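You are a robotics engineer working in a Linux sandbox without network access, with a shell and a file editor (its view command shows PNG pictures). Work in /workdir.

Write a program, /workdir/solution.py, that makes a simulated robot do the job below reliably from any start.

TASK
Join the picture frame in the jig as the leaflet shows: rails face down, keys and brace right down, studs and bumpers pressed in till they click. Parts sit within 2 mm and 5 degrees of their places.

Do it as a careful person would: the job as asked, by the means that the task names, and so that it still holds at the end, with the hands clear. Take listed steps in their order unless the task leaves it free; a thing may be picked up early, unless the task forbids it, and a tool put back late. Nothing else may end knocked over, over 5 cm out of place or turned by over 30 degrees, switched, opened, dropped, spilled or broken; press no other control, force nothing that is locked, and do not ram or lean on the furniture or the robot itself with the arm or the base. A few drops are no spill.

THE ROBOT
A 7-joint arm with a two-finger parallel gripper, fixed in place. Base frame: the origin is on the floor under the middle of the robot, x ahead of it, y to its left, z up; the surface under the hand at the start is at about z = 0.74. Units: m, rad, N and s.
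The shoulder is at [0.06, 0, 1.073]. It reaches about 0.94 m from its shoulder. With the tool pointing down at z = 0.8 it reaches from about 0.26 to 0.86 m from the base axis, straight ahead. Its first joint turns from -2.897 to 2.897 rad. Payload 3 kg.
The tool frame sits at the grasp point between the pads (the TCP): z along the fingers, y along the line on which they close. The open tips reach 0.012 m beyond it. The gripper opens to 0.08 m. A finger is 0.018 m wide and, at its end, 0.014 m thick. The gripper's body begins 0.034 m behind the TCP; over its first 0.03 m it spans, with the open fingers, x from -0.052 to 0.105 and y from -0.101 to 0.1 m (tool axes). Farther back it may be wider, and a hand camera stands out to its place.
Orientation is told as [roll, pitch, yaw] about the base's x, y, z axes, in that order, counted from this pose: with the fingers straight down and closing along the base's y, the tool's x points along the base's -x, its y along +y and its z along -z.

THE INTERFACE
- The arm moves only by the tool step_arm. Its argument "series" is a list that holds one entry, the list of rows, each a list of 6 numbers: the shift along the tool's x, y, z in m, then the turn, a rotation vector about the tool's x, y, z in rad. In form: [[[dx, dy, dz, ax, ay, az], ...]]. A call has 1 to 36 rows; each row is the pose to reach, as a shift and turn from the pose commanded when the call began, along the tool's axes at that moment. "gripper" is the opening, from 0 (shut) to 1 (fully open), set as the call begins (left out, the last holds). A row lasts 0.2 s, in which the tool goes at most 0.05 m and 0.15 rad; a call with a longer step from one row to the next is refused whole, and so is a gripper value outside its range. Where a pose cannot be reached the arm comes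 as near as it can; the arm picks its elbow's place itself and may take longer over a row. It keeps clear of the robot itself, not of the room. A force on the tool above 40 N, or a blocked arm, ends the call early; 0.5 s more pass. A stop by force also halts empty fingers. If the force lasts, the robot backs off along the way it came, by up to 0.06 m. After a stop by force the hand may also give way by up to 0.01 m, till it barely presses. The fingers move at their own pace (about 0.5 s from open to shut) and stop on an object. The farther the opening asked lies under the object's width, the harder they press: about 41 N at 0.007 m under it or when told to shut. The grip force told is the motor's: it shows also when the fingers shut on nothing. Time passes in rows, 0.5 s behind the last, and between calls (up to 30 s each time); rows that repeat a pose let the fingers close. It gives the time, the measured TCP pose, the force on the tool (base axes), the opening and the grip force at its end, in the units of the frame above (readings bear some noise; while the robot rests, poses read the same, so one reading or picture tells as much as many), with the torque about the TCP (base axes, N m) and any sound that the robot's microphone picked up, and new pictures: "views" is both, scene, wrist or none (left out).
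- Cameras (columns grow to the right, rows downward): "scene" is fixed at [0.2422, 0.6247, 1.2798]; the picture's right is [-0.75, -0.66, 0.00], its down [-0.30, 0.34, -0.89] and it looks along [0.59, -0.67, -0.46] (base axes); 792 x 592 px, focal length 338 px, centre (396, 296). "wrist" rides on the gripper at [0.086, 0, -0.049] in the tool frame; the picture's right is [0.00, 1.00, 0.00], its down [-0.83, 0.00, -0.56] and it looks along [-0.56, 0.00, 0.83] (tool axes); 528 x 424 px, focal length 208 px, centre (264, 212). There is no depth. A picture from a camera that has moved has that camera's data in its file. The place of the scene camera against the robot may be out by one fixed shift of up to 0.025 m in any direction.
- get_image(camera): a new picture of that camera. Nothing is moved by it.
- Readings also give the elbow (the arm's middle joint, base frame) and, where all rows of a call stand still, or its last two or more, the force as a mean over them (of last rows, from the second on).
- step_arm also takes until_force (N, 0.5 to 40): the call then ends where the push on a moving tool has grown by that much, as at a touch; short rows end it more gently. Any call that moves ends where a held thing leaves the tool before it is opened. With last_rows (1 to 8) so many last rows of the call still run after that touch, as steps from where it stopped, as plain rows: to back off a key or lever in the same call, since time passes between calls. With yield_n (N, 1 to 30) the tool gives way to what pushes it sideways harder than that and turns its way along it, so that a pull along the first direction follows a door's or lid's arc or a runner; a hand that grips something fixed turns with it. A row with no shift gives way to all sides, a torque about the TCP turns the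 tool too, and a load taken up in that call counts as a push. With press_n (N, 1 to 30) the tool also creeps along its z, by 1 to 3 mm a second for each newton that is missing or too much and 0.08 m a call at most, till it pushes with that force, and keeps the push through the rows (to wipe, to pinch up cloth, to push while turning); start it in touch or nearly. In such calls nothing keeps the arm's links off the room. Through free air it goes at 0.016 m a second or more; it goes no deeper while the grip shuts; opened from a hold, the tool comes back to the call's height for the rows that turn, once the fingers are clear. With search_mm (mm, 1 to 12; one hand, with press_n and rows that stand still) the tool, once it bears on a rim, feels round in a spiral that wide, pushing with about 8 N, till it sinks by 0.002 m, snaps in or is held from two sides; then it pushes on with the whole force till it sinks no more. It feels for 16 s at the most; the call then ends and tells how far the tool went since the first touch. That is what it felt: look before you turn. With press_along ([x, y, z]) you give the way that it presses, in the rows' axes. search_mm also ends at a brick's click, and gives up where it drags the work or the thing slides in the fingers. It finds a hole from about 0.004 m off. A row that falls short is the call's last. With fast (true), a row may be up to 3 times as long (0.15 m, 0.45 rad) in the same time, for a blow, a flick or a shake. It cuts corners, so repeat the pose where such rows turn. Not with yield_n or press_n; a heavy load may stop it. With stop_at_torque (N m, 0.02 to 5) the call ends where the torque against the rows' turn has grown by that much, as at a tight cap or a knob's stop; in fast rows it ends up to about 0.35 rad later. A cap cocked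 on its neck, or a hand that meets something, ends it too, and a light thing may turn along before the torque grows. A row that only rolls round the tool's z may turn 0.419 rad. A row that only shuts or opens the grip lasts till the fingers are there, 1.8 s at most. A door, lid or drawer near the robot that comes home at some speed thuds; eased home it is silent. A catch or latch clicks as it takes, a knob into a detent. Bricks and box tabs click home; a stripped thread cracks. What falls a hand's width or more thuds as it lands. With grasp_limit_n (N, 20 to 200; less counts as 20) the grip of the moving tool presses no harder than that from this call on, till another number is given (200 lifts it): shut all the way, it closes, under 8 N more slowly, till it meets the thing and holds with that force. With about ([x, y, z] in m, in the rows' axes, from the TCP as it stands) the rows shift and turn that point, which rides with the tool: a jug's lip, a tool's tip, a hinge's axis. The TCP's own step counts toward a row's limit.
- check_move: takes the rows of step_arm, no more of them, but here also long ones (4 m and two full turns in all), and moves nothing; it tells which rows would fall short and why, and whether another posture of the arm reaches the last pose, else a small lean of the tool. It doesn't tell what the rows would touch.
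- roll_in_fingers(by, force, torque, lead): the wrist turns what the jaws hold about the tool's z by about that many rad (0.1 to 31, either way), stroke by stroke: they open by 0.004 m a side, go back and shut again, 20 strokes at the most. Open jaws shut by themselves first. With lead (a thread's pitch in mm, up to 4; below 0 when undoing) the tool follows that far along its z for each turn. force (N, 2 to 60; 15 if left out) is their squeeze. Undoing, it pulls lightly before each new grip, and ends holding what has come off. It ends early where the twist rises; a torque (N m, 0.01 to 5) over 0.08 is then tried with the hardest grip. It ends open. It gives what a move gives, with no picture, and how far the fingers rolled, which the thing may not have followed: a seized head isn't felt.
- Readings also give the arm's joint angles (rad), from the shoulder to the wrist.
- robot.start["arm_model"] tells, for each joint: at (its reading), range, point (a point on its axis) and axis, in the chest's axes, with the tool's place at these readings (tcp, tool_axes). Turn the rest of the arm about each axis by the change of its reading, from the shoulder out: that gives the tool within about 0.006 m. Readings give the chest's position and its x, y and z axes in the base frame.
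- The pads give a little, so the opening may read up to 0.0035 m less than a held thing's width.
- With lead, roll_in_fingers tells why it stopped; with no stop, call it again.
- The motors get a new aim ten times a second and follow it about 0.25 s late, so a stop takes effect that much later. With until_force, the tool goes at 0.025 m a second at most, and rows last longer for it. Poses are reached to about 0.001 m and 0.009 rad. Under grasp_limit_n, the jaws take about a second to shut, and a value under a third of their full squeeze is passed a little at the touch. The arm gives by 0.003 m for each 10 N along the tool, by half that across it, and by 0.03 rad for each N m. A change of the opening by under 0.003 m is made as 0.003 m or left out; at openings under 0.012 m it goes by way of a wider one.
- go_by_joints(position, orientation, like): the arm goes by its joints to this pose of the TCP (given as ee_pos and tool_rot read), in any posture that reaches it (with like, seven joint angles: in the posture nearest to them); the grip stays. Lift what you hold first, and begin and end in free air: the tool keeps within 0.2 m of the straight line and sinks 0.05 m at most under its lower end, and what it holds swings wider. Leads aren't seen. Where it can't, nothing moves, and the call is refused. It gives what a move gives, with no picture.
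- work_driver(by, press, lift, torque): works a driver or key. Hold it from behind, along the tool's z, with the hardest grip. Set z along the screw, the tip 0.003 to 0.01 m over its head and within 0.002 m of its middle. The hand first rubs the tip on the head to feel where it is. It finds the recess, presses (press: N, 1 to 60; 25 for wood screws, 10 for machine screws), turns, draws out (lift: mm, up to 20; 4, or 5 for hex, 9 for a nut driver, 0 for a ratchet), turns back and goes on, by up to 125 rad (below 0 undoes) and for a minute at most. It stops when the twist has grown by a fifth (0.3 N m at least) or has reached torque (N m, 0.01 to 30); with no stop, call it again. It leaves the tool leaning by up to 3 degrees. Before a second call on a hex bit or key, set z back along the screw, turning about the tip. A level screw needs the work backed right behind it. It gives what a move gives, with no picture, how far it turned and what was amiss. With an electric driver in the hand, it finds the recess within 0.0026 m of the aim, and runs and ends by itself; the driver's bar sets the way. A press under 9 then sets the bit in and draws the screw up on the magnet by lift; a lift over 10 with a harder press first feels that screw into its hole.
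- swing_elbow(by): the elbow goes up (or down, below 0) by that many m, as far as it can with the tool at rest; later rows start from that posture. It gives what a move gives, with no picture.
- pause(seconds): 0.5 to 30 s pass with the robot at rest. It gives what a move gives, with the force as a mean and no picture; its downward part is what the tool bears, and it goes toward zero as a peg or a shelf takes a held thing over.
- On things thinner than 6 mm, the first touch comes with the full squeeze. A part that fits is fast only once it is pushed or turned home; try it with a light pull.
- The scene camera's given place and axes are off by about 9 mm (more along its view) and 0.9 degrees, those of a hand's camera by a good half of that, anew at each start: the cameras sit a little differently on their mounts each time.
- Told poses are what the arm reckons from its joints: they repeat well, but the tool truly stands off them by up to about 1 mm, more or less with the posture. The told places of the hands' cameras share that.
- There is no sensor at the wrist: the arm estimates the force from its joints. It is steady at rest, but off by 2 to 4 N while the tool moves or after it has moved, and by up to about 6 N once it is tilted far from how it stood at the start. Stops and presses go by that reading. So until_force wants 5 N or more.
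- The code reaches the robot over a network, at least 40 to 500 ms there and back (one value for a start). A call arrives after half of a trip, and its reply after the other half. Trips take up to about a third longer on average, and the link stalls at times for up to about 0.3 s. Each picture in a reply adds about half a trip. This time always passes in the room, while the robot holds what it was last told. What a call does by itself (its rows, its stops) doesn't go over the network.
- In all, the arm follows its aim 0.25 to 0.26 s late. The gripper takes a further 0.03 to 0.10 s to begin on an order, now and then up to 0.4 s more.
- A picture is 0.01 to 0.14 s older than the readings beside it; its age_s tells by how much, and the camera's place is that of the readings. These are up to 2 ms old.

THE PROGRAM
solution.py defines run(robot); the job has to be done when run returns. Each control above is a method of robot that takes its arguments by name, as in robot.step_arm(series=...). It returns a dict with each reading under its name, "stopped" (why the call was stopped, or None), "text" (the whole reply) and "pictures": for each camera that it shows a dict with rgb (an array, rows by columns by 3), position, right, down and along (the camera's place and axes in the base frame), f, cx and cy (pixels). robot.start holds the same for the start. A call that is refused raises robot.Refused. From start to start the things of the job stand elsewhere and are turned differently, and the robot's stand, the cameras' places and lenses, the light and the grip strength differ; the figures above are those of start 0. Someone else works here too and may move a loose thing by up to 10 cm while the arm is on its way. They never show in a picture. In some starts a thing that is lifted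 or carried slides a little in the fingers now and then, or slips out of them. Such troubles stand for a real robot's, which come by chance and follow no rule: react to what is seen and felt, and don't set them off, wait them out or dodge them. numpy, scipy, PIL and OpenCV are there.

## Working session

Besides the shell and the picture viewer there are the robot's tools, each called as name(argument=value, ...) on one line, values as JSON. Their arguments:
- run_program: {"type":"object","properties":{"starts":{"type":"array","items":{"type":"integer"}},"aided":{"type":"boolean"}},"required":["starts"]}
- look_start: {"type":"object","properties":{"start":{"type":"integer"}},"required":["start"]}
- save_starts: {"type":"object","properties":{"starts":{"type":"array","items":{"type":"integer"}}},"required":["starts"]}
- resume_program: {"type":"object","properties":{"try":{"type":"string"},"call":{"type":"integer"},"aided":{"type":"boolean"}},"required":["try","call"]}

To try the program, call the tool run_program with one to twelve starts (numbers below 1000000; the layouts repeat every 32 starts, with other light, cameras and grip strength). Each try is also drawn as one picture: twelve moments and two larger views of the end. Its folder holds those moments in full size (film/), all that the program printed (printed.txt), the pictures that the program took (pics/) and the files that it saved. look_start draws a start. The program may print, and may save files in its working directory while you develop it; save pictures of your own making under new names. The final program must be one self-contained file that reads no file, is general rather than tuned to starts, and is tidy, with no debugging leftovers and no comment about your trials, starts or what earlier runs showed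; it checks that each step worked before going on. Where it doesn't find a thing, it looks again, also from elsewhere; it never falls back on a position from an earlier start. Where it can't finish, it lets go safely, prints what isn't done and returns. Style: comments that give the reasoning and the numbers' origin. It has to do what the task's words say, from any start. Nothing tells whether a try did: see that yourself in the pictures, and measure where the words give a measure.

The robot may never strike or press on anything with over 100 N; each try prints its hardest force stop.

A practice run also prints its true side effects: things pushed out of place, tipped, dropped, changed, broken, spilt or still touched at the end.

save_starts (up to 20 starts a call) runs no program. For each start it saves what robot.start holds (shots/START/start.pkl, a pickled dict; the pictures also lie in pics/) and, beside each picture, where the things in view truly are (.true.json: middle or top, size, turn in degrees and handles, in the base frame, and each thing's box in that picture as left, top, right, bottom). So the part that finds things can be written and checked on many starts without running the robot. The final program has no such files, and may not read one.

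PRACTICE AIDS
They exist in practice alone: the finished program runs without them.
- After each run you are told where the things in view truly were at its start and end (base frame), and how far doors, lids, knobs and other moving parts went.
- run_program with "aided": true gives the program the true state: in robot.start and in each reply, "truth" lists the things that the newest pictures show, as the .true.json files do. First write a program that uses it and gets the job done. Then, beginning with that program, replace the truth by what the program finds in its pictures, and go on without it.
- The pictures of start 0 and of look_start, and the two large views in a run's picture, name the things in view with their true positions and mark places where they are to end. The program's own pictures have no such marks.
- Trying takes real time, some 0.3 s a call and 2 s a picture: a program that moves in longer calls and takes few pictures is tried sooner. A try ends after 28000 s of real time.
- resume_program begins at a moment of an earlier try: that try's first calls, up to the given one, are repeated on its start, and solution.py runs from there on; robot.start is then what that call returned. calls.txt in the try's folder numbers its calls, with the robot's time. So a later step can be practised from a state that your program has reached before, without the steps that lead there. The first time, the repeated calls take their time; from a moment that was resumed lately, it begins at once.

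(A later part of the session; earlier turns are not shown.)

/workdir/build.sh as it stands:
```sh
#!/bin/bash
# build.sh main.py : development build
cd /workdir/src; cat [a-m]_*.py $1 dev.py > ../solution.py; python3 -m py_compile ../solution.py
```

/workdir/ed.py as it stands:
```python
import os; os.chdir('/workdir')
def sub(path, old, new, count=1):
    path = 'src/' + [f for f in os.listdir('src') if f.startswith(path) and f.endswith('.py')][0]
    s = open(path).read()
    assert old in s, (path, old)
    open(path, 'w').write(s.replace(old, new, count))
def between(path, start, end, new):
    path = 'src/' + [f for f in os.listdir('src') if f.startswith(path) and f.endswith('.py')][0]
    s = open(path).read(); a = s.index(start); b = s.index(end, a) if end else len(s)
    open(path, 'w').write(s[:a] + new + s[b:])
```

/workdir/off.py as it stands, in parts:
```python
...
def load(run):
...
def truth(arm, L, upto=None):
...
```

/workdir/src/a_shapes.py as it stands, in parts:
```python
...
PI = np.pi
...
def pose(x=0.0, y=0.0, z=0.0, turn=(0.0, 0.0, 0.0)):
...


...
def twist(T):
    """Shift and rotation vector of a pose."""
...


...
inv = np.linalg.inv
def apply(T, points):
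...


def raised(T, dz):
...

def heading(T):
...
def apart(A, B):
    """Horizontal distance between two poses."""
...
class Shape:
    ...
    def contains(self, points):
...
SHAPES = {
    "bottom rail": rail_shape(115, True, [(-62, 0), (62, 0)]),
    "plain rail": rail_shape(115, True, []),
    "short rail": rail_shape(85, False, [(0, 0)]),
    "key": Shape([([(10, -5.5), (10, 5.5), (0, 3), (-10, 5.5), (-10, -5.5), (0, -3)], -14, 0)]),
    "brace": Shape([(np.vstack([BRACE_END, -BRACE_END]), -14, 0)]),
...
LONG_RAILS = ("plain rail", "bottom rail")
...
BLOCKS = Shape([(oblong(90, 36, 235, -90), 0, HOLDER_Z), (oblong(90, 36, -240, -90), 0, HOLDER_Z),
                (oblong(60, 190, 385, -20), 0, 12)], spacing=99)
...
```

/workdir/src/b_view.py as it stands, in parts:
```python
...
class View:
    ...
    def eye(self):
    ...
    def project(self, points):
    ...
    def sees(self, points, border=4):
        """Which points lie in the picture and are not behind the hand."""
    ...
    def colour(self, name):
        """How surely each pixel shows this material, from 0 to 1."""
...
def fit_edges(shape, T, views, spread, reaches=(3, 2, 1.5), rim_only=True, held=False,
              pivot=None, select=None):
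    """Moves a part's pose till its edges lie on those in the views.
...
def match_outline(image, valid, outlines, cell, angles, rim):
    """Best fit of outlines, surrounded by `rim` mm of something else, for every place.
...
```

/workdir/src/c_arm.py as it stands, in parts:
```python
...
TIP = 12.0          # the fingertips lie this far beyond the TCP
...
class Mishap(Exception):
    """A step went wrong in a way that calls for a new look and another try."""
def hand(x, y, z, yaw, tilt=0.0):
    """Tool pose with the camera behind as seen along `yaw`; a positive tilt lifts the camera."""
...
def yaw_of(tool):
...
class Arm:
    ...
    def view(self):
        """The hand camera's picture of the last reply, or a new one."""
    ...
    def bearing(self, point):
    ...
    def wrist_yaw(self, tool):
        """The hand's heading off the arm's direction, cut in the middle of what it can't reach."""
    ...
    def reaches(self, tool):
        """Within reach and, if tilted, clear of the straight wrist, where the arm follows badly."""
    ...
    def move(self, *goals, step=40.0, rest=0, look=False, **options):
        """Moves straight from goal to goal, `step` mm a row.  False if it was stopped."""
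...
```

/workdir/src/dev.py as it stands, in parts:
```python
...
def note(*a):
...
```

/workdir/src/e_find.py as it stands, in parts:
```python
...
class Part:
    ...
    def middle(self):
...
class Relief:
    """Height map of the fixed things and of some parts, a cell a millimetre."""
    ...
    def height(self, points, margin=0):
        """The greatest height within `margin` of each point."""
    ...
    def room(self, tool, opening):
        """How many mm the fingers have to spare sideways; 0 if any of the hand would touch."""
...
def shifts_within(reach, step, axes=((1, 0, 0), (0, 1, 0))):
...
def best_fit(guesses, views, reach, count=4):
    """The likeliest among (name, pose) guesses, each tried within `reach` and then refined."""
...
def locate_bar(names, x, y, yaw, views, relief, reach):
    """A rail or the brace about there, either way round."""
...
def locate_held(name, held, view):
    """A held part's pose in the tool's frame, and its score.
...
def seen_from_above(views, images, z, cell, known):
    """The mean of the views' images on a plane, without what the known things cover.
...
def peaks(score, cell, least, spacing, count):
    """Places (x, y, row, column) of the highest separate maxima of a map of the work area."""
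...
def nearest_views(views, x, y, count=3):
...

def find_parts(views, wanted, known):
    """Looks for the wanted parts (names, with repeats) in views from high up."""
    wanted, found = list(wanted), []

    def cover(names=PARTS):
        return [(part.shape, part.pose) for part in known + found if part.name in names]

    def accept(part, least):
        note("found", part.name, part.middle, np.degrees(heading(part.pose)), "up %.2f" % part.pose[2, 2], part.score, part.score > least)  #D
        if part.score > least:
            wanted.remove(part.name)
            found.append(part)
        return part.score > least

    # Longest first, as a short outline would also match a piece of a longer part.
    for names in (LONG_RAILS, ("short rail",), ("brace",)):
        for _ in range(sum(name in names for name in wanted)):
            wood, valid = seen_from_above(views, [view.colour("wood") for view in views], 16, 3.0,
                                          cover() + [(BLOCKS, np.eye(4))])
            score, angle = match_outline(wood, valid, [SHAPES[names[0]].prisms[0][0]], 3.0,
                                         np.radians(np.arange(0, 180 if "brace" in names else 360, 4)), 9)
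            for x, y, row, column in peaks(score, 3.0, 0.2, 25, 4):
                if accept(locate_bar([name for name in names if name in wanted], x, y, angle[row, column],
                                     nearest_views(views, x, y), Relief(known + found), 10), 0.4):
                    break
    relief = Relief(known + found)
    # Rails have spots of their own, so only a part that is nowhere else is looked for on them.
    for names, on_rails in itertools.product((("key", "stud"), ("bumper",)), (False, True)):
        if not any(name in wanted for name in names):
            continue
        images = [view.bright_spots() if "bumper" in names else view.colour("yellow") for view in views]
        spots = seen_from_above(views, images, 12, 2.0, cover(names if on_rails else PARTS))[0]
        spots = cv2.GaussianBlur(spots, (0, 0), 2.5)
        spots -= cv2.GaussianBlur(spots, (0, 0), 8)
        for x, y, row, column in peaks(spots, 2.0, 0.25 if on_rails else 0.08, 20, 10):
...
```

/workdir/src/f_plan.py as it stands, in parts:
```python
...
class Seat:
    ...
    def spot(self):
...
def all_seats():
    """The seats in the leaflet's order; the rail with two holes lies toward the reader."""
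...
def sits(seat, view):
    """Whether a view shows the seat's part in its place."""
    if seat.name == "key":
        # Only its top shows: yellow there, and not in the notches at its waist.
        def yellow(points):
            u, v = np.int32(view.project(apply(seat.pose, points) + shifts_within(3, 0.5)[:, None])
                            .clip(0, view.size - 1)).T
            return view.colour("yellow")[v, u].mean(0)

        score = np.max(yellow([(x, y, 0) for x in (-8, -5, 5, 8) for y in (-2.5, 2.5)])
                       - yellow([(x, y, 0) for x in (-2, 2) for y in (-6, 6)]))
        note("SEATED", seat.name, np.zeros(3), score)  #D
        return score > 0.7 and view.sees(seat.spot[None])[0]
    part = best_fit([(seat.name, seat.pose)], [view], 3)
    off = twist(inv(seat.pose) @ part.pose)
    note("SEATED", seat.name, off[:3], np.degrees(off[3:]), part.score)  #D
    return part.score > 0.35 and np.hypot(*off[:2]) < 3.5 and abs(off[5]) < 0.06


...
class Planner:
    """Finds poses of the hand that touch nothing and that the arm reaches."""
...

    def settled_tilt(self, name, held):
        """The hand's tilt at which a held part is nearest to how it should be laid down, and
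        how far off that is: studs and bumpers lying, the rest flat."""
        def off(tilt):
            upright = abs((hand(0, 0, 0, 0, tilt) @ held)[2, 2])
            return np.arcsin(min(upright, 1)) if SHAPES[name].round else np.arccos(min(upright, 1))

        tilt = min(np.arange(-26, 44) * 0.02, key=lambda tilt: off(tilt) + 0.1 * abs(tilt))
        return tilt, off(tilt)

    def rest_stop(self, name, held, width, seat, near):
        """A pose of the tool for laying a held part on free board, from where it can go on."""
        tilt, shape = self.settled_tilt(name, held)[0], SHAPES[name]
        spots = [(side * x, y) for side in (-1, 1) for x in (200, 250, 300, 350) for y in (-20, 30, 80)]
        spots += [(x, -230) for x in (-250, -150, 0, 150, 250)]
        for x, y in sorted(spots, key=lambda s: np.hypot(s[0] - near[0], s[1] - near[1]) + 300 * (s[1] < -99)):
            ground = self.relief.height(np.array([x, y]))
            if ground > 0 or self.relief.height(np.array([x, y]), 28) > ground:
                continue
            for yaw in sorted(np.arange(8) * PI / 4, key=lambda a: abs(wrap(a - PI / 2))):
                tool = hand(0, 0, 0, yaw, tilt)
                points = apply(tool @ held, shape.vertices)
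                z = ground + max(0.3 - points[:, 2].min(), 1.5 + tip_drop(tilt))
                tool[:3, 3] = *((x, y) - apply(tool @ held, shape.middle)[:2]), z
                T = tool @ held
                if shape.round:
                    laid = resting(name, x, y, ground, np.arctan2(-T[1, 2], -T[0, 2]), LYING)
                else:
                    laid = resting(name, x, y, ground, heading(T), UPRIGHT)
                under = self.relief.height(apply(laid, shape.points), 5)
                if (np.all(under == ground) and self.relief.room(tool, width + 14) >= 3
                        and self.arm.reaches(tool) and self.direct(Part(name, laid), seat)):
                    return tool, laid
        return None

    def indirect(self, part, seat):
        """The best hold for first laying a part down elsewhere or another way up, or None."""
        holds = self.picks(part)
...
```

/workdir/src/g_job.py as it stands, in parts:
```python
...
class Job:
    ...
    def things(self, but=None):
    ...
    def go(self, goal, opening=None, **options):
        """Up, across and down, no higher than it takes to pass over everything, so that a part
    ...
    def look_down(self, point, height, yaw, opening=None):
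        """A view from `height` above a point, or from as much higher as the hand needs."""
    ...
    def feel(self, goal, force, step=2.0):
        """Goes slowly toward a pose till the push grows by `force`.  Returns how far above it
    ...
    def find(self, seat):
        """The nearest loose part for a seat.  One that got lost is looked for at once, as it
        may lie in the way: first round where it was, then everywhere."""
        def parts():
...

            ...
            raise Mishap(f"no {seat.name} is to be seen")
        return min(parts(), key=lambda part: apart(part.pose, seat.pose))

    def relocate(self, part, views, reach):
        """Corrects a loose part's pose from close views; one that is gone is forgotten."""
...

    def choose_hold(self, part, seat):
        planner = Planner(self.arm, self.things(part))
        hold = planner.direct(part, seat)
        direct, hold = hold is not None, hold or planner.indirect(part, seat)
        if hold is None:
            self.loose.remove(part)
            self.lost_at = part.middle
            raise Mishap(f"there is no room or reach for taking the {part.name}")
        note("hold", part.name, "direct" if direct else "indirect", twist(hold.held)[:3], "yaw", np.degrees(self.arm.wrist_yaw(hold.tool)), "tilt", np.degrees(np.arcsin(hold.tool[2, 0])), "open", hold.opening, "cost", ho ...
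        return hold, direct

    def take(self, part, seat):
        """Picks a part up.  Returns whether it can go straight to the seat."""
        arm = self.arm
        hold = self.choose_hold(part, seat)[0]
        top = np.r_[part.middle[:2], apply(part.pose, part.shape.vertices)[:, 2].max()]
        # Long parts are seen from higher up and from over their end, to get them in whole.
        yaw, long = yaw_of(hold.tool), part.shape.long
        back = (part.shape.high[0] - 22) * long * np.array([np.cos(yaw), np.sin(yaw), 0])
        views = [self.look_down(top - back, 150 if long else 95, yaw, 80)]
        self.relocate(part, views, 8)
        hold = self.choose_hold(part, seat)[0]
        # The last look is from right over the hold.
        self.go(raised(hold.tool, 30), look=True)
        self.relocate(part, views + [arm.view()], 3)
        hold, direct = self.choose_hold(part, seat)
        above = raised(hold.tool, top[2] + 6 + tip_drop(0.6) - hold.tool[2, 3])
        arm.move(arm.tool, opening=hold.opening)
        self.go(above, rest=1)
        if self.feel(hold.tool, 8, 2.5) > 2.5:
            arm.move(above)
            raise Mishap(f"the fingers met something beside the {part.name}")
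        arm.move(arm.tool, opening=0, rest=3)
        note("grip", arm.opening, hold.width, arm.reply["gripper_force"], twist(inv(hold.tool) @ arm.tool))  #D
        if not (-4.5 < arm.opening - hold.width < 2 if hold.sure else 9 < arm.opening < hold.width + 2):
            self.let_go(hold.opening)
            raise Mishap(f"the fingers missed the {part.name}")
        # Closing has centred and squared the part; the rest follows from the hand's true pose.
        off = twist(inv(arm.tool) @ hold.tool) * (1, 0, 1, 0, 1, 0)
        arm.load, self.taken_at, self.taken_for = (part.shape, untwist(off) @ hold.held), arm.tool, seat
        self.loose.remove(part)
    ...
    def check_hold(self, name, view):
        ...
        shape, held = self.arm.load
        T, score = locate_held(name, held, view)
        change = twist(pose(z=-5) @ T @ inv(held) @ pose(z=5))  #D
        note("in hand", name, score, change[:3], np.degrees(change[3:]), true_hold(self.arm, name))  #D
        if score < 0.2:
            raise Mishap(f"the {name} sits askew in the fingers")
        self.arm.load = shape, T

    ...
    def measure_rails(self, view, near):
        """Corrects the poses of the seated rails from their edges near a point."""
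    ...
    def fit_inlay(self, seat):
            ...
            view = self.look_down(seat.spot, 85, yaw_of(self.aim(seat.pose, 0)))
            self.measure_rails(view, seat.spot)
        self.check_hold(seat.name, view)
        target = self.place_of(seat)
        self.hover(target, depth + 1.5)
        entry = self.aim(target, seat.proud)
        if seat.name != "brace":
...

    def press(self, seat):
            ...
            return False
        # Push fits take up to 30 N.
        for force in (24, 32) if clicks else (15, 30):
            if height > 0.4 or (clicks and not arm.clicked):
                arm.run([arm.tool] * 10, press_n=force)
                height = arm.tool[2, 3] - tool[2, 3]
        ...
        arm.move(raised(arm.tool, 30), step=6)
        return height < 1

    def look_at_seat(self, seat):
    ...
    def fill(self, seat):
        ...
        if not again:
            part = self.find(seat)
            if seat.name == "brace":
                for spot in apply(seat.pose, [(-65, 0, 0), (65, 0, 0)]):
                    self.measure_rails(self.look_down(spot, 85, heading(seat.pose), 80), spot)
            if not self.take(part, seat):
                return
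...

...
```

View /tmp/m.png

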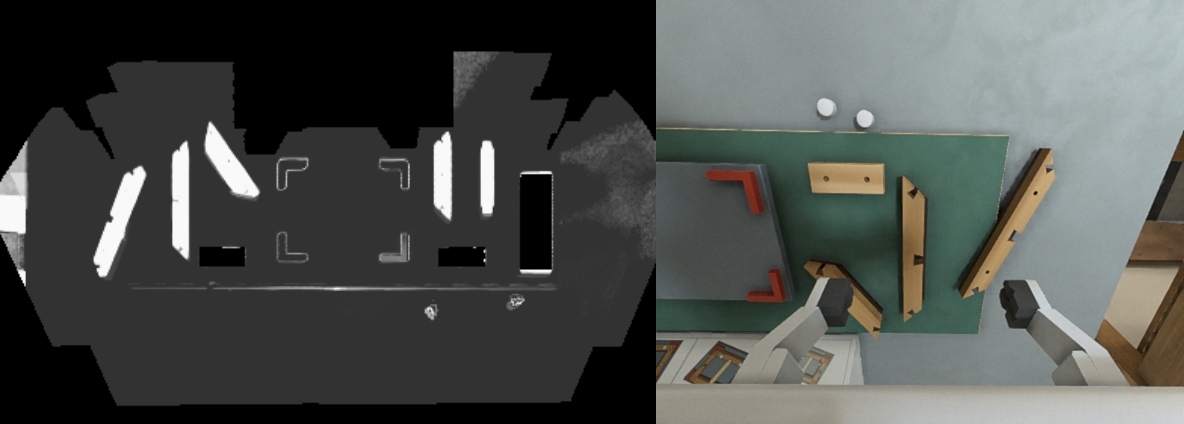

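```bash
cd /workdir; python3 - <<'E'
from ed import *
between('e_','''    # Longest first, as a short''','''    relief = Relief(known + found)
    # Rails have''','''    # The best fits are taken first, long before short, as a short outline also matches a piece of
    # a longer part.  The second round is for bars that touch or lie on those of the first.
    for least in (0.55, 0.4):
        wood, valid = seen_from_above(views, [view.colour("wood") for view in views], 16, 3.0,
                                      cover() + [(BLOCKS, np.eye(4))])
        relief, bars = Relief(known + found), []
        for kind in (LONG_RAILS, ("short rail",), ("brace",)):
            if names := [name for name in kind if name in wanted]:
                score, angle = match_outline(wood, valid, [SHAPES[kind[0]].prisms[0][0]], 3.0,
                                             np.radians(np.arange(0, 180 if "brace" in kind else 360, 4)), 14)
                bars += [locate_bar(names, x, y, angle[row, column], nearest_views(views, x, y), relief, 10)
                         for x, y, row, column in peaks(score, 3.0, 0.3, 45, 7)]
        for bar in sorted(bars, key=lambda bar: -bar.score - bar.shape.high[0] / 400):
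            if bar.name in LONG_RAILS and bar.name not in wanted:
                bar = Part(LONG_RAILS[bar.name == LONG_RAILS[0]], bar.pose, bar.score)
            if bar.name in wanted and not any(overlap(bar, other) for other in found):
                accept(bar, least)
''')
sub('e_','''def find_parts(''','''def overlap(bar, other):
    """Whether a good part of a bar would lie inside another."""
    line = bar.shape.middle + np.linspace(-0.8, 0.8, 17)[:, None] * (bar.shape.high[0], 0, 0)
    return other.shape.contains(apply(inv(other.pose) @ bar.pose, line)).mean() > 0.2


def find_parts(''')
# ---- planner
between('f_','    def settled_tilt','    def rest_stop','''    def settled_tilt(self, name, held):
        """The hand's tilt at which a held part is nearest to a way of resting, and how far off
        that is: flat, or for studs and bumpers lying or on their pins."""
        def off(tilt):
            upright = np.clip((hand(0, 0, 0, 0, tilt) @ held)[2, 2], -1, 1)
            if SHAPES[name].round:
                return min(np.arcsin(abs(upright)), np.arccos(upright) + 0.04)
            return np.arccos(abs(upright))

        tilt = min(np.arange(-26, 44) * 0.02, key=lambda tilt: off(tilt) + 0.1 * abs(tilt))
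        return tilt, off(tilt)

''')
sub('f_',"                if shape.round:\n                    laid","                if shape.round and T[2, 2] < 0.9:\n                    laid")
open('src/f_plan.py','a').write('''
    def push(self, part):
        """The shortest push with the shut fingers that brings a part to where it can be taken:
        the tool's first pose and the shift, or None."""
        shape, relief = part.shape, Relief(self.others + [part])
        points = apply(part.pose, shape.points)
        under, across = points[:, 2].min(), np.arctan2(*part.pose[1::-1, 2]) + PI / 2
        # A bar goes straight only along or across itself; a stud or bumper that lies would roll.
        angles = heading(part.pose) + np.arange(4) * PI / 2 if shape.long else sorted(
            np.arange(24) * PI / 12, key=lambda angle: abs(np.cos(angle - across)))
        for distance, angle in itertools.product((20, 35, 50, 80), angles):
            way = np.array([np.cos(angle), np.sin(angle), 0])
            path = np.arange(4, distance + 1, 4)[:, None] * way
            if self.relief.height(points + path[:, None]).max() > under + 2:
                continue
            moved = Part(part.name, pose(*path[-1]) @ part.pose)
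            moved.pose = raised(moved.pose, self.relief.height(points + path[-1]).max() - under)
            behind = part.middle + way * (((points - part.middle) @ way).min() - 12)
            for yaw, lift in itertools.product((angle, angle + PI), (2.5, 6)):
                tool = hand(*behind[:2], under + lift + TIP, yaw)
                if (relief.room(tool, 0) and all(self.relief.room(pose(*p) @ tool, 0) for p in path)
                        and self.arm.reaches(tool) and self.indirect(moved)):
                    return tool, path[-1], moved
        return None
''')
sub('f_',"def indirect(self, part, seat):","def indirect(self, part):")
sub('f_','''        def yellow(points):
            u, v = np.int32(view.project(apply(seat.pose, points) + shifts_within(3, 0.5)[:, None])
                            .clip(0, view.size - 1)).T
            return view.colour("yellow")[v, u].mean(0)

        score = np.max(yellow([(x, y, 0) for x in (-8, -5, 5, 8) for y in (-2.5, 2.5)])
                       - yellow([(x, y, 0) for x in (-2, 2) for y in (-6, 6)]))
        note("SEATED", seat.name, np.zeros(3), score)  #D
        return score > 0.7 and view.sees(seat.spot[None])[0]
    part = best_fit([(seat.name, seat.pose)], [view], 3)
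    off = twist(inv(seat.pose) @ part.pose)
    note("SEATED", seat.name, off[:3], np.degrees(off[3:]), part.score)  #D
    return part.score > 0.35 and np.hypot(*off[:2]) < 3.5 and abs(off[5]) < 0.06
''','''        score = np.max(shown("yellow", [(x, y, 0) for x in (-8, -5, 5, 8) for y in (-2.5, 2.5)])
                       - shown("yellow", [(x, y, 0) for x in (-2, 2) for y in (-6, 6)]))
        note("SEATED", seat.name, np.zeros(3), score)  #D
        return score > 0.7
    if shape.long:
        # Its neighbours hide its sides, so it is told by the outline of its top.
        T, score, _ = fit_edges(shape, seat.pose, [view], (1.5, 1.5, 0.1, 1e-4, 1e-4, 0.01), (6, 3, 2, 1.5))
        score *= shown("wood", [(x, y, 0) for x in (-40, -25, 25, 40) for y in (-6, 6)]).max()
    else:
        part = best_fit([(seat.name, seat.pose)], [view], 3)
        T, score = part.pose, part.score
    off = twist(inv(seat.pose) @ T)
    note("SEATED", seat.name, off[:3], np.degrees(off[3:]), score)  #D
    return score > 0.35 and np.hypot(*off[:2]) < 3.5 and abs(off[5]) < 0.06
''')
sub('f_','''    if seat.name == "key":
        # Only''','''    def shown(material, points):
        uv = view.project(apply(seat.pose, points) + shifts_within(3, 0.5)[:, None])
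        u, v = np.int32(uv.clip(0, view.size - 1)).T
        return view.colour(material)[v, u].mean(0)

    shape = SHAPES[seat.name]
    if seat.name == "key":
        # Only''')
# ---- job
sub('g_','''        """The nearest loose part for a seat.  One that got lost''','''        """The loose parts for a seat, the nearest first.  One that got lost''')
sub('g_',"        return min(parts(), key=lambda part: apart(part.pose, seat.pose))","        return sorted(parts(), key=lambda part: apart(part.pose, seat.pose))")
between('g_','    def choose_hold','''        # The last look is from right over''','''    def choose_hold(self, part, seat):
        """The best hold on a part, or None, and whether it leads straight to the seat."""
        planner = Planner(self.arm, self.things(part))
        hold = planner.direct(part, seat)
        direct, hold = hold is not None, hold or planner.indirect(part)
        if hold: note("hold", part.name, "direct" if direct else "indirect", twist(hold.held)[:3], "yaw", np.degrees(self.arm.wrist_yaw(hold.tool)), "tilt", np.degrees(np.arcsin(hold.tool[2, 0])), "open", hold.opening, "cost", hold.cost)  #D
        return hold, direct

    def push_free(self, part):
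        """Pushes a part that can't be taken where it lies away from its neighbours."""
        arm, plan = self.arm, Planner(self.arm, self.things(part)).push(part)
        if plan is None:
            raise Mishap(f"there is no room or reach for taking the {part.name}")
        tool, shift, moved = plan
        note("push", part.name, tool[:3, 3], shift)  #D
        self.go(raised(tool, 30), 0)
        if self.feel(tool, 8, 2.5) < 2:
            self.feel(pose(*shift) @ tool, 12, 3.0)
            part.pose = moved.pose
        arm.move(raised(arm.tool, 40), step=10)

    def take(self, parts, seat):
        """Picks up one of some parts, or sets one free.  Returns whether the hand now holds a
        part that can go straight to the seat."""
        arm = self.arm
        for part in parts:
            if hold := self.choose_hold(part, seat)[0]:
                break
        else:
            part = parts[seat.tries % len(parts)]
        top = np.r_[part.middle[:2], apply(part.pose, part.shape.vertices)[:, 2].max()]
        # Long parts are seen from higher up and from over their end, to get them in whole.
        yaw, long = yaw_of(hold.tool) if hold else arm.bearing(top), part.shape.long
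        back = (part.shape.high[0] - 22) * long * np.array([np.cos(yaw), np.sin(yaw), 0])
        views = [self.look_down(top - back, 150 if long else 95, yaw, 80)]
        self.relocate(part, views, 8)
        hold = self.choose_hold(part, seat)[0]
        if hold is None:
            self.push_free(part)
            return False
''')
sub('g_','''        hold, direct = self.choose_hold(part, seat)
''','''        hold, direct = self.choose_hold(part, seat)
        if hold is None:
            self.push_free(part)
            return False
''')
sub('g_','''        T, score = locate_held(name, held, view)''','''        T, score = locate_held(name, held, view)''')
sub('g_','''        if score < 0.2:
            raise Mishap(f"the {name} sits askew in the fingers")
''','')
sub('g_',"            part = self.find(seat)\n","            parts = self.find(seat)\n")
sub('g_',"if not self.take(part, seat):","if not self.take(parts, seat):")
sub('g_','''        # Push fits take up to 30 N.
        for force in (24, 32) if clicks else (15, 30):
            if height > 0.4 or (clicks and not arm.clicked):
''','''        for force in (24, 30, 30) if clicks else (15, 30):
            if not arm.clicked if clicks else height > 0.4:
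''')
sub('g_',"        return height < 1\n","        return height < (1.6 if clicks and arm.clicked else 1)\n")
sub('g_','''            self.measure_rails(view, seat.spot)
        self.check_hold''','''            self.measure_rails(view, seat.spot)
            if seat.tries > 1 and sits(seat, view):
                seat.in_doubt = True
                raise Mishap(f"there is a {seat.name} in that place already")
        self.check_hold''')
E
./build.sh; grep -h -E "touch|pressed" runs/014_start11/notes.txt | tail -12 | cut -c1-100; grep -h -E "pressed 24" runs/014_*/notes.txt | awk '{printf "%s ", $4}'; cat t_find.py | head -30
```

```text
#225 pressed 24 0.30 [-4.30 -0.40 22.90] True
#259 touch 1.42
#260 pressed 24 0.23 [-6.20 1.60 22.80] True
#291 touch 2.06
#292 pressed 24 0.86 [-6.90 0.40 23.70] True
#296 touch 0.95
#297 pressed 24 0.65 [-3.70 -0.30 23.80] True
#342   run 3 [-59.   -72.32  58.83] -> [-57.9  -71.04  58.93] [-1.00 8.60 5.80] 15.60 {'press_n': 8,
#368   run 3 [-54.27 -64.84  55.21] -> [-55.37 -65.24  55.21] [0.20 0.30 1.00] 15.20 {'press_n': 8, 
#390   run 3 [-54.77 -73.55  57.3 ] -> [-50.97 -79.27  56.6 ] [3.70 -2.30 7.00] 15.20 {'press_n': 8,
#447   run 3 [-58.6  -75.81  58.73] -> [-55.21 -78.05  58.64] [4.30 -3.10 7.00] 15.20 {'press_n': 8,
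#471   run 3 [-54.49 -72.76  59.71] -> [-56.4  -74.64  59.21] [-0.30 -5.10 10.90] 14.80 {'press_n': 
0.30 0.23 0.86 0.65 0.02 0.01 0.41 0.21 0.20 0.15 -0.23 0.21 0.14 -0.43 -0.11 -0.03 0.08 -0.43 -0.65 -0.07 -0.03 -0.12 -0.09 0.26 0.48 0.38 exec(open('/workdir/off.py').read())
ALL=['bottom rail','plain rail']+['short rail']*2+['key']*4+['brace']+['stud']*2+['bumper']*2
verbose=len(sys.argv)>1
_n=note
if not verbose: note=lambda *a:None
for run in (sys.argv[1:] or RUNS):
    arm,L,st,view=load(run); tr=truth(arm,L)
    views=[view(n) for tag,n in st[4] if tag=='survey']
    t=time.time(); found=find_parts(views,ALL,[]); o=''
    for p in found:
        name,c,yaw,tilt=min(tr,key=lambda t:np.hypot(*(t[1]-p.middle)[:2]))
        d=p.middle-c
        o+=' %s%s(%.2f d%.0f,%.0f T%d/%d)'%(p.name[:3],'' if p.name in name else '!!',p.score,np.hypot(*d[:2]),d[2],np.degrees(np.arccos(p.pose[2,2].clip(-1,1))),tilt)
    print(run,len(found),'%.1fs'%(time.time()-t),o)
```

```bash
cd /workdir; cat > t_find.py <<'E'
from off import *
import off
from multiprocessing import Pool
ALL=[s.name for s in all_seats()]
if '-v' not in sys.argv: off.note=lambda *a:None
def one(run):
    arm,L,st,view=load(run)
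    n0=next(int(l.split()[0][1:]) for l in open(f'/workdir/runs/{run}/notes.txt') if 'fingers' in l)
    ns=[n for n in range(n0+1,n0+10) if L[n-1][2]['pictures']][:6]
    tr=truth(arm,L,ns[-1]); views=[view(n) for n in ns]
    t=time.process_time(); found=find_parts(views,ALL,[Part('jig',np.eye(4))]); o=''
    for p in found:
        if not tr: o+=' %s%.2f'%(p.name[:2],p.score); continue
        name,c,yaw,tilt=min(tr,key=lambda t:np.hypot(*(t[1]-p.middle)[:2]))
        d=p.middle-c; T=np.degrees(np.arccos(p.pose[2,2].clip(-1,1)))
        if p.name not in name or np.hypot(*d[:2])>3.5 or abs(T-tilt)>8 and p.name!='key' or p.score<(.25 if p.name=='stud' else .55):
            o+=' %s%s(%.2f d%.0f,%.0f T%d/%d)'%(p.name[:3],'' if p.name in name else '!!',p.score,np.hypot(*d[:2]),d[2],T,tilt)
    return '%s %d %.1fs %s'%(run,len(found),time.process_time()-t,o)
runs=[d[5:] for a in sys.argv[1:] for d in sorted(glob.glob('runs/'+a))]
with Pool(2) as P: print('\n'.join(P.map(one,runs)))
E
python3 t_find.py '01[234]*'; cat > t_push.py <<'E'
from off import *
run,call=sys.argv[1],int(sys.argv[2])
arm,L,st,view=load(run); d=pickle.loads(pickle.load(open(f'runs/{run}/ck.pkl','rb'))[call])
arm.reply=L[call-1][2]
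loose=[Part(*p) for p in d['loose']]; seats=all_seats()
fixed=[Part('jig',np.eye(4))]+[Part(s.name,T) for s,T in zip(seats,d['seats']) if T is not None]
seat=next(s for s,T in zip(seats,d['seats']) if T is None)
for p in loose:
    if p.name==seat.name:
        pl=Planner(arm,fixed+[q for q in loose if q is not p]); t=time.time()
        h=pl.indirect(p); r=pl.push(p); print(p.middle.round(),h and h.cost,r and (r[0][:3,3].round(),r[1].round()),time.time()-t)
E
python3 t_push.py 014_start27 205 2>&1 | tail -3;  grep checkpoint runs/014_start27/notes.txt | tail -16 | tr '\n' ' '
```

```text
[ 295. -115.    8.] 4.403264092473154 (array([ 316., -103.,   15.]), array([-17., -10.,   0.])) 0.34838151931762695
#178 checkpoint #205 checkpoint #205 checkpoint #207 checkpoint #209 checkpoint #213 checkpoint #215 checkpoint #217 checkpoint #219 checkpoint #223 checkpoint #225 checkpoint #227 checkpoint #229 checkpoint #233 checkpoint #235 checkpoint #237 checkpoint Traceback (most recent call last):
  File "/workdir/t_find.py", line 20, in <module>
    with Pool(2) as P: print('\n'.join(P.map(one,runs)))
                             ~~~~~~~~~^^^^^^^^^^^^^^^^^
TypeError: sequence item 0: expected str instance, NoneType found
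```

```bash
cd /workdir; sed -n 5,21p t_find.py | head -20 >/dev/null; python3 - <<'E'
s=open('/workdir/t_find.py').read()
s=s.replace("with Pool(2) as P: print('\\n'.join(P.map(one,runs)))","for r in runs: print(one(r))")
open('/workdir/t_find.py','w').write(s)
E
python3 t_find.py '01[234]*' 2>&1 | tail -22
```

```text
Traceback (most recent call last):
  File "/workdir/t_find.py", line 20, in <module>
    for r in runs: print(one(r))
                         ~~~^^^
  File "/workdir/t_find.py", line 8, in one
    n0=next(int(l.split()[0][1:]) for l in open(f'/workdir/runs/{run}/notes.txt') if 'fingers' in l)
StopIteration
```

```bash
cd /workdir; sed -i "s/if 'fingers' in l/if ' calib ' in l/" t_find.py; python3 t_find.py '01[234]*' 2>&1 | tail -22
```

```text
012_start0 13 5.9s  stu(0.47 d5,5 T0/90)
012_start14 13 5.8s 
013_start0 13 5.7s 
013_start1 13 5.7s  pla(0.72 d4,2 T0/0) sho(0.80 d5,2 T0/0) bot(0.71 d4,1 T0/0) sho(0.63 d4,2 T0/0) bum(0.75 d2,1 T0/180)
013_start13 13 5.4s 
013_start15 13 5.5s 
013_start2 13 5.4s 
013_start4 13 5.5s  sho(0.72 d5,3 T0/0) stu(0.20 d6,0 T90/90)
013_start5 13 5.8s 
013_start6 13 5.7s  bot(0.83 d4,1 T5/6)
014_start11 13 5.5s 
014_start12 13 5.6s 
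014_start20 13 6.1s  bum(0.71 d4,-4 T52/180)
014_start21 13 5.5s  stu(0.55 d6,3 T0/90) stu(0.27 d6,3 T0/90)
014_start26 13 5.6s  sho(0.80 d4,2 T0/0) pla(0.69 d4,1 T0/0) sho(0.68 d5,1 T0/0)
014_start27 13 5.6s 
014_start28 13 6.3s 
014_start7 13 5.8s 
```

run_program(starts=[11,27,28,29,3,8,9,10], aided=true)

```text
start 11: the program ran to its end; ended at 977 s after 403 calls; force stops 0; side effects: none; picture: runs/015_start11/film.png
truly, at the start (base frame, m): bottom rail middle [0.677, 0.403, 0.759], turned -168.0 degrees; plain rail middle [0.675, 0.296, 0.759], turned 0.0 degrees; short rail middle [0.703, 0.202, 0.759], turned 169.0 degrees; short rail middle [0.725, -0.224, 0.759], turned 0.0 degrees; dovetail key middle [0.56, -0.415, 0.768], turned -90.0 degrees; dovetail key middle [0.61, -0.415, 0.768], turned -90.0 degrees; dovetail key middle [0.66, -0.415, 0.768], turned -90.0 degrees; dovetail key middle [0.71, -0.415, 0.768], turned -90.0 degrees; pine brace middle [0.725, -0.315, 0.756], turned -90.0 degrees; hanging stud middle [0.48, -0.191, 0.748], turned -163.0 degrees; rubber bumper middle [0.565, 0.235, 0.764], turned -90.0 degrees; hanging stud middle [0.53, -0.283, 0.757], turned 177.0 degrees; rubber bumper middle [0.53, 0.175, 0.758], turned -86.0 degrees
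truly, at the end (base frame, m): bottom rail middle [0.588, -0.031, 0.771], turned -90.0 degrees; plain rail middle [0.725, -0.031, 0.771], turned 90.0 degrees; short rail middle [0.657, 0.069, 0.771], turned 180.0 degrees; short rail middle [0.656, -0.13, 0.771], turned 0.0 degrees; dovetail key middle [0.587, -0.129, 0.775], turned -43.0 degrees; dovetail key middle [0.588, 0.069, 0.775], turned -135.0 degrees; dovetail key middle [0.725, 0.068, 0.775], turned -45.0 degrees; dovetail key middle [0.725, -0.13, 0.775], turned -135.0 degrees; pine brace middle [0.656, -0.031, 0.775], turned -90.0 degrees; hanging stud middle [0.657, 0.071, 0.786], turned 66.0 degrees; rubber bumper middle [0.565, 0.235, 0.764], turned -90.0 degrees; hanging stud middle [0.656, -0.132, 0.786], turned 128.0 degrees; rubber bumper middle [0.586, 0.031, 0.784], turned 149.0 degrees; corner jig middle [0.656, -0.03, 0.759], turned -90.0 degrees; green work board middle [0.675, -0.03, 0.751], turned -90.0 degrees; joining leaflet middle [0.949, -0.029, 0.873], turned -90.0 degrees
Trying again: the part slipped out of the fingers.
Trying again: the fingers met something beside the stud.
Trying again: the part slipped out of the fingers.
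Trying again: the part slipped out of the fingers.
Trying again: the stud does not sit right.
Trying again: there is no room or reach for taking the bumper.
Trying again: there is no room or reach for taking the bumper.
Trying again: there is no room or reach for taking the bumper.
Trying again: there is no room or reach for taking the bumper.
Trying again: there is no room or reach for taking the bumper.
Trying again: there is no room or reach for taking the bumper.
Trying again: there is no room or reach for taking the bumper.
Trying again: there is no room or reach for taking the bumper.
Trying again: there is no room or reach for taking the bumper.
Trying again: there is no room or reach for taking the bumper.
Trying again: there is no room or reach for taking the bumper.
Trying again: there is no room or reach for taking the bumper.
Trying again: there is no room or reach for taking the bumper.
Trying again: there is no room or reach for taking the bumper.
Giving up: the bumper would not go in.  Not done: bumper

start 27: the program ran to its end; ended at 692 s after 347 calls; force stops 0; side effects: none; picture: runs/015_start27/film.png
truly, at the start (base frame, m): bottom rail middle [0.689, 0.324, 0.759], turned -168.0 degrees; plain rail middle [0.675, 0.246, 0.759], turned 0.0 degrees; short rail middle [0.715, 0.171, 0.759], turned 0.0 degrees; short rail middle [0.725, -0.274, 0.759], turned 0.0 degrees; dovetail key middle [0.56, -0.465, 0.768], turned -90.0 degrees; dovetail key middle [0.61, -0.465, 0.768], turned -90.0 degrees; dovetail key middle [0.66, -0.465, 0.768], turned -90.0 degrees; dovetail key middle [0.71, -0.465, 0.768], turned -90.0 degrees; pine brace middle [0.783, -0.396, 0.756], turned 157.0 degrees; hanging stud middle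 [0.534, -0.339, 0.757], turned 8.0 degrees; rubber bumper middle [0.48, 0.187, 0.75], turned -135.0 degrees; hanging stud middle [0.54, -0.375, 0.757], turned 125.0 degrees; rubber bumper middle [0.494, 0.093, 0.75], turned 23.0 degrees
truly, at the end (base frame, m): bottom rail middle [0.588, -0.08, 0.771], turned -90.0 degrees; plain rail middle [0.725, -0.08, 0.771], turned 90.0 degrees; short rail middle [0.656, 0.019, 0.771], turned 180.0 degrees; short rail middle [0.656, -0.18, 0.771], turned 0.0 degrees; dovetail key middle [0.587, 0.019, 0.775], turned -134.0 degrees; dovetail key middle [0.725, -0.179, 0.775], turned -135.0 degrees; dovetail key middle [0.587, -0.179, 0.775], turned -45.0 degrees; dovetail key middle [0.725, 0.018, 0.775], turned -45.0 degrees; pine brace middle [0.656, -0.08, 0.775], turned 90.0 degrees; hanging stud middle [0.656, 0.021, 0.786], turned -36.0 degrees; rubber bumper middle [0.585, -0.142, 0.784], turned -180.0 degrees; hanging stud middle [0.656, -0.182, 0.786], turned 132.0 degrees; rubber bumper middle [0.585, -0.018, 0.784], turned 9.0 degrees; corner jig middle [0.655, -0.08, 0.759], turned -90.0 degrees; green work board middle [0.675, -0.08, 0.751], turned -90.0 degrees; joining leaflet middle [0.945, -0.08, 0.873], turned -90.0 degrees
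Trying again: the part slipped out of the fingers.
Trying again: the key is not where it was.
Trying again: the part slipped out of the fingers.
Trying again: the part slipped out of the fingers.

start 28: the program ran to its end; ended at 700 s after 330 calls; force stops 0; side effects: none; picture: runs/015_start28/film.png
truly, at the start (base frame, m): bottom rail middle [0.185, 0.784, 0.758], turned 22.0 degrees; plain rail middle [0.303, 0.722, 0.759], turned 45.0 degrees; short rail middle [0.423, 0.708, 0.759], turned 80.0 degrees; short rail middle [0.706, 0.39, 0.759], turned 45.0 degrees; dovetail key middle [0.725, 0.138, 0.768], turned -45.0 degrees; dovetail key middle [0.76, 0.174, 0.768], turned -45.0 degrees; dovetail key middle [0.795, 0.209, 0.768], turned -45.0 degrees; dovetail key middle [0.831, 0.244, 0.768], turned -45.0 degrees; pine brace middle [0.771, 0.326, 0.756], turned -45.0 degrees; hanging stud middle [0.5, 0.215, 0.748], turned 161.0 degrees; rubber bumper middle [0.219, 0.553, 0.75], turned -60.0 degrees; hanging stud middle [0.64, 0.104, 0.748], turned 60.0 degrees; rubber bumper middle [0.242, 0.515, 0.75], turned 174.0 degrees; corner jig middle [0.52, 0.478, 0.759], turned -45.0 degrees; green work board middle [0.534, 0.492, 0.751], turned -45.0 degrees
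truly, at the end (base frame, m): bottom rail middle [0.473, 0.431, 0.771], turned -45.0 degrees; plain rail middle [0.57, 0.528, 0.771], turned 135.0 degrees; short rail middle [0.451, 0.55, 0.771], turned -135.0 degrees; short rail middle [0.592, 0.409, 0.771], turned 45.0 degrees; dovetail key middle [0.403, 0.501, 0.775], turned -90.0 degrees; dovetail key middle [0.543, 0.361, 0.775], turned -1.0 degrees; dovetail key middle [0.5, 0.598, 0.775], turned -3.0 degrees; dovetail key middle [0.64, 0.458, 0.775], turned -90.0 degrees; pine brace middle [0.522, 0.479, 0.775], turned -45.0 degrees; hanging stud middle [0.449, 0.552, 0.786], turned 134.0 degrees; rubber bumper middle [0.515, 0.385, 0.784], turned -90.0 degrees; hanging stud middle [0.593, 0.408, 0.786], turned 18.0 degrees; rubber bumper middle [0.427, 0.473, 0.784], turned 159.0 degrees; corner jig middle [0.521, 0.479, 0.759], turned -45.0 degrees; green work board middle [0.534, 0.492, 0.751], turned -45.0 degrees; joining leaflet middle [0.715, 0.694, 0.873], turned -45.0 degrees
Trying again: the jig has moved.

start 29: the program ran to its end; ended at 732 s after 349 calls; force stops 1, the hardest at 40 N; side effects: none; picture: runs/015_start29/film.png
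truly, at the start (base frame, m): bottom rail middle [0.675, 0.271, 0.759], turned 0.0 degrees; plain rail middle [0.675, 0.196, 0.759], turned 0.0 degrees; short rail middle [0.715, 0.121, 0.759], turned 0.0 degrees; short rail middle [0.725, -0.324, 0.759], turned 0.0 degrees; dovetail key middle [0.56, -0.515, 0.768], turned -90.0 degrees; dovetail key middle [0.61, -0.515, 0.768], turned -90.0 degrees; dovetail key middle [0.66, -0.515, 0.768], turned -90.0 degrees; dovetail key middle [0.71, -0.515, 0.768], turned -90.0 degrees; pine brace middle [0.766, -0.43, 0.756], turned 131.0 degrees; hanging stud middle [0.535, -0.392, 0.757], turned -139.0 degrees; rubber bumper middle [0.532, 0.149, 0.759], turned 59.0 degrees; hanging stud middle [0.55, -0.464, 0.757], turned -61.0 degrees; rubber bumper middle [0.5, 0.079, 0.75], turned 104.0 degrees
truly, at the end (base frame, m): bottom rail middle [0.588, -0.13, 0.771], turned -90.0 degrees; plain rail middle [0.725, -0.13, 0.771], turned 90.0 degrees; short rail middle [0.656, -0.031, 0.771], turned 180.0 degrees; short rail middle [0.656, -0.229, 0.771], turned 0.0 degrees; dovetail key middle [0.587, -0.229, 0.775], turned -45.0 degrees; dovetail key middle [0.588, -0.031, 0.775], turned -134.0 degrees; dovetail key middle [0.725, -0.031, 0.775], turned -45.0 degrees; dovetail key middle [0.725, -0.229, 0.775], turned 45.0 degrees; pine brace middle [0.656, -0.13, 0.775], turned 90.0 degrees; hanging stud middle [0.656, -0.028, 0.786], turned -7.0 degrees; rubber bumper middle [0.585, -0.192, 0.784], turned 60.0 degrees; hanging stud middle [0.656, -0.232, 0.786], turned -96.0 degrees; rubber bumper middle [0.585, -0.068, 0.784], turned 92.0 degrees; corner jig middle [0.656, -0.13, 0.759], turned -90.0 degrees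; green work board middle [0.675, -0.13, 0.751], turned -90.0 degrees; joining leaflet middle [0.952, -0.14, 0.873], turned -90.0 degrees
Trying again: the part slipped out of the fingers.
Trying again: the short rail is not where it was.

start 3: the program ran to its end; ended at 643 s after 307 calls; force stops 0; side effects: none; picture: runs/015_start3/film.png
truly, at the start (base frame, m): bottom rail middle [0.675, 0.471, 0.759], turned 0.0 degrees; plain rail middle [0.675, 0.396, 0.759], turned 0.0 degrees; short rail middle [0.715, 0.321, 0.759], turned 0.0 degrees; short rail middle [0.725, -0.124, 0.759], turned 0.0 degrees; dovetail key middle [0.56, -0.315, 0.768], turned -90.0 degrees; dovetail key middle [0.61, -0.315, 0.768], turned -90.0 degrees; dovetail key middle [0.66, -0.315, 0.768], turned -90.0 degrees; dovetail key middle [0.71, -0.315, 0.768], turned -90.0 degrees; pine brace middle [0.721, -0.246, 0.756], turned 91.0 degrees; hanging stud middle [0.468, -0.12, 0.748], turned -169.0 degrees; rubber bumper middle [0.522, 0.335, 0.759], turned 150.0 degrees; hanging stud middle [0.485, -0.168, 0.748], turned -122.0 degrees; rubber bumper middle [0.553, 0.246, 0.759], turned -134.0 degrees
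truly, at the end (base frame, m): bottom rail middle [0.588, 0.07, 0.771], turned -90.0 degrees; plain rail middle [0.725, 0.07, 0.771], turned 90.0 degrees; short rail middle [0.656, 0.169, 0.771], turned 180.0 degrees; short rail middle [0.656, -0.029, 0.771], turned 0.0 degrees; dovetail key middle [0.588, -0.029, 0.775], turned -46.0 degrees; dovetail key middle [0.587, 0.169, 0.775], turned -135.0 degrees; dovetail key middle [0.725, 0.169, 0.775], turned -48.0 degrees; dovetail key middle [0.725, -0.029, 0.775], turned -135.0 degrees; pine brace middle [0.656, 0.07, 0.775], turned 90.0 degrees; hanging stud middle [0.656, 0.172, 0.786], turned -8.0 degrees; rubber bumper middle [0.585, 0.008, 0.784], turned 151.0 degrees; hanging stud middle [0.656, -0.032, 0.786], turned -83.0 degrees; rubber bumper middle [0.585, 0.132, 0.784], turned -179.0 degrees; corner jig middle [0.656, 0.07, 0.759], turned -90.0 degrees; green work board middle [0.675, 0.07, 0.751], turned -90.0 degrees; joining leaflet middle [0.945, 0.07, 0.873], turned -90.0 degrees

start 8: the program ran to its end; ended at 629 s after 332 calls; force stops 1, the hardest at 40 N; side effects: none; picture: runs/015_start8/film.png
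truly, at the start (base frame, m): bottom rail middle [0.25, 0.775, 0.759], turned 45.0 degrees; plain rail middle [0.303, 0.722, 0.759], turned 45.0 degrees; short rail middle [0.384, 0.697, 0.759], turned 45.0 degrees; short rail middle [0.706, 0.39, 0.759], turned 45.0 degrees; dovetail key middle [0.725, 0.138, 0.768], turned -45.0 degrees; dovetail key middle [0.76, 0.174, 0.768], turned -45.0 degrees; dovetail key middle [0.795, 0.209, 0.768], turned -45.0 degrees; dovetail key middle [0.831, 0.244, 0.768], turned -45.0 degrees; pine brace middle [0.795, 0.305, 0.756], turned -45.0 degrees; hanging stud middle [0.527, 0.199, 0.748], turned -4.0 degrees; rubber bumper middle [0.268, 0.601, 0.764], turned -45.0 degrees; hanging stud middle [0.67, 0.14, 0.757], turned 41.0 degrees; rubber bumper middle [0.296, 0.527, 0.759], turned -87.0 degrees
truly, at the end (base frame, m): bottom rail middle [0.471, 0.429, 0.771], turned -45.0 degrees; plain rail middle [0.569, 0.526, 0.771], turned 135.0 degrees; short rail middle [0.45, 0.548, 0.771], turned -135.0 degrees; short rail middle [0.59, 0.407, 0.771], turned 45.0 degrees; dovetail key middle [0.401, 0.499, 0.775], turned -91.0 degrees; dovetail key middle [0.541, 0.359, 0.775], turned 0.0 degrees; dovetail key middle [0.499, 0.597, 0.775], turned -3.0 degrees; dovetail key middle [0.639, 0.456, 0.775], turned -91.0 degrees; pine brace middle [0.52, 0.477, 0.775], turned -45.0 degrees; hanging stud middle [0.448, 0.55, 0.786], turned 146.0 degrees; rubber bumper middle [0.268, 0.601, 0.764], turned -45.0 degrees; hanging stud middle [0.67, 0.14, 0.757], turned 41.0 degrees; rubber bumper middle [0.296, 0.527, 0.759], turned -87.0 degrees; green work board middle [0.534, 0.492, 0.751], turned -45.0 degrees; corner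 jig middle [0.52, 0.478, 0.759], turned -45.0 degrees
Trying again: the fingers met something beside the stud.
Trying again: the fingers met something beside the stud.
Trying again: the fingers met something beside the stud.
Trying again: the fingers met something beside the stud.
Trying again: the fingers met something beside the stud.
Trying again: the fingers met something beside the stud.
Trying again: the fingers met something beside the stud.
Trying again: the fingers met something beside the stud.
Trying again: the fingers met something beside the stud.
Trying again: the fingers met something beside the stud.
Trying again: the fingers met something beside the stud.
Trying again: the fingers met something beside the stud.
Trying again: the fingers met something beside the stud.
Trying again: the fingers met something beside the stud.
Giving up: the stud would not go in.  Not done: stud, bumper, bumper

start 9: the program ran to its end; ended at 606 s after 301 calls; force stops 0; side effects: none; picture: runs/015_start9/film.png
truly, at the start (base frame, m): bottom rail middle [0.286, 0.74, 0.759], turned 45.0 degrees; plain rail middle [0.312, 0.666, 0.759], turned 51.0 degrees; short rail middle [0.423, 0.643, 0.759], turned -120.0 degrees; short rail middle [0.742, 0.354, 0.759], turned 45.0 degrees; dovetail key middle [0.76, 0.103, 0.768], turned -45.0 degrees; dovetail key middle [0.795, 0.138, 0.768], turned -45.0 degrees; dovetail key middle [0.831, 0.173, 0.768], turned -45.0 degrees; dovetail key middle [0.866, 0.209, 0.768], turned -45.0 degrees; pine brace middle [0.822, 0.286, 0.756], turned -2.0 degrees; hanging stud middle [0.6, 0.133, 0.748], turned -130.0 degrees; rubber bumper middle [0.22, 0.534, 0.75], turned -116.0 degrees; hanging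 stud middle [0.707, 0.177, 0.757], turned 69.0 degrees; rubber bumper middle [0.303, 0.482, 0.75], turned 180.0 degrees
truly, at the end (base frame, m): bottom rail middle [0.508, 0.394, 0.771], turned -45.0 degrees; plain rail middle [0.605, 0.491, 0.771], turned 135.0 degrees; short rail middle [0.486, 0.513, 0.771], turned -135.0 degrees; short rail middle [0.626, 0.372, 0.771], turned 45.0 degrees; dovetail key middle [0.577, 0.324, 0.775], turned 1.0 degrees; dovetail key middle [0.437, 0.464, 0.775], turned -89.0 degrees; dovetail key middle [0.535, 0.561, 0.775], turned -3.0 degrees; dovetail key middle [0.675, 0.421, 0.775], turned -90.0 degrees; pine brace middle [0.557, 0.442, 0.775], turned 135.0 degrees; hanging stud middle [0.484, 0.515, 0.786], turned 112.0 degrees; rubber bumper middle [0.55, 0.348, 0.784], turned -144.0 degrees; hanging stud middle [0.628, 0.371, 0.786], turned -35.0 degrees; rubber bumper middle [0.462, 0.436, 0.784], turned 164.0 degrees; corner jig middle [0.556, 0.442, 0.759], turned -45.0 degrees; green work board middle [0.569, 0.456, 0.751], turned -45.0 degrees; joining leaflet middle [0.76, 0.647, 0.873], turned -45.0 degrees

start 10: the program ran to its end; ended at 591 s after 294 calls; force stops 1, the hardest at 40 N; side effects: none; picture: runs/015_start10/film.png
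truly, at the start (base frame, m): bottom rail middle [0.675, 0.321, 0.759], turned 0.0 degrees; plain rail middle [0.675, 0.246, 0.759], turned 0.0 degrees; short rail middle [0.715, 0.171, 0.759], turned 0.0 degrees; short rail middle [0.725, -0.274, 0.759], turned 0.0 degrees; dovetail key middle [0.66, -0.465, 0.768], turned -90.0 degrees; dovetail key middle [0.71, -0.465, 0.768], turned -90.0 degrees; pine brace middle [0.763, -0.414, 0.756], turned -179.0 degrees; hanging stud middle [0.519, -0.321, 0.757], turned 48.0 degrees; rubber bumper middle [0.565, 0.185, 0.764], turned -90.0 degrees; hanging stud middle [0.569, -0.391, 0.757], turned -101.0 degrees; rubber bumper middle [0.485, 0.153, 0.75], turned 135.0 degrees
truly, at the end (base frame, m): bottom rail middle [0.587, -0.08, 0.771], turned -90.0 degrees; plain rail middle [0.725, -0.08, 0.771], turned 90.0 degrees; short rail middle [0.656, 0.019, 0.771], turned -180.0 degrees; short rail middle [0.656, -0.179, 0.771], turned 0.0 degrees; dovetail key middle [0.587, -0.179, 0.775], turned -46.0 degrees; dovetail key middle [0.587, 0.019, 0.775], turned -135.0 degrees; dovetail key middle [0.725, 0.02, 0.775], turned -45.0 degrees; dovetail key middle [0.725, -0.179, 0.775], turned 44.0 degrees; pine brace middle [0.656, -0.08, 0.775], turned 90.0 degrees; hanging stud middle [0.656, 0.022, 0.786], turned 51.0 degrees; rubber bumper middle [0.585, -0.142, 0.784], turned -120.0 degrees; hanging stud middle [0.656, -0.182, 0.786], turned -70.0 degrees; rubber bumper middle [0.585, -0.018, 0.784], turned 116.0 degrees; corner jig middle [0.655, -0.08, 0.759], turned -90.0 degrees; green work board middle [0.675, -0.08, 0.751], turned -90.0 degrees; joining leaflet middle [0.948, -0.078, 0.873], turned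 -89.0 degrees
```

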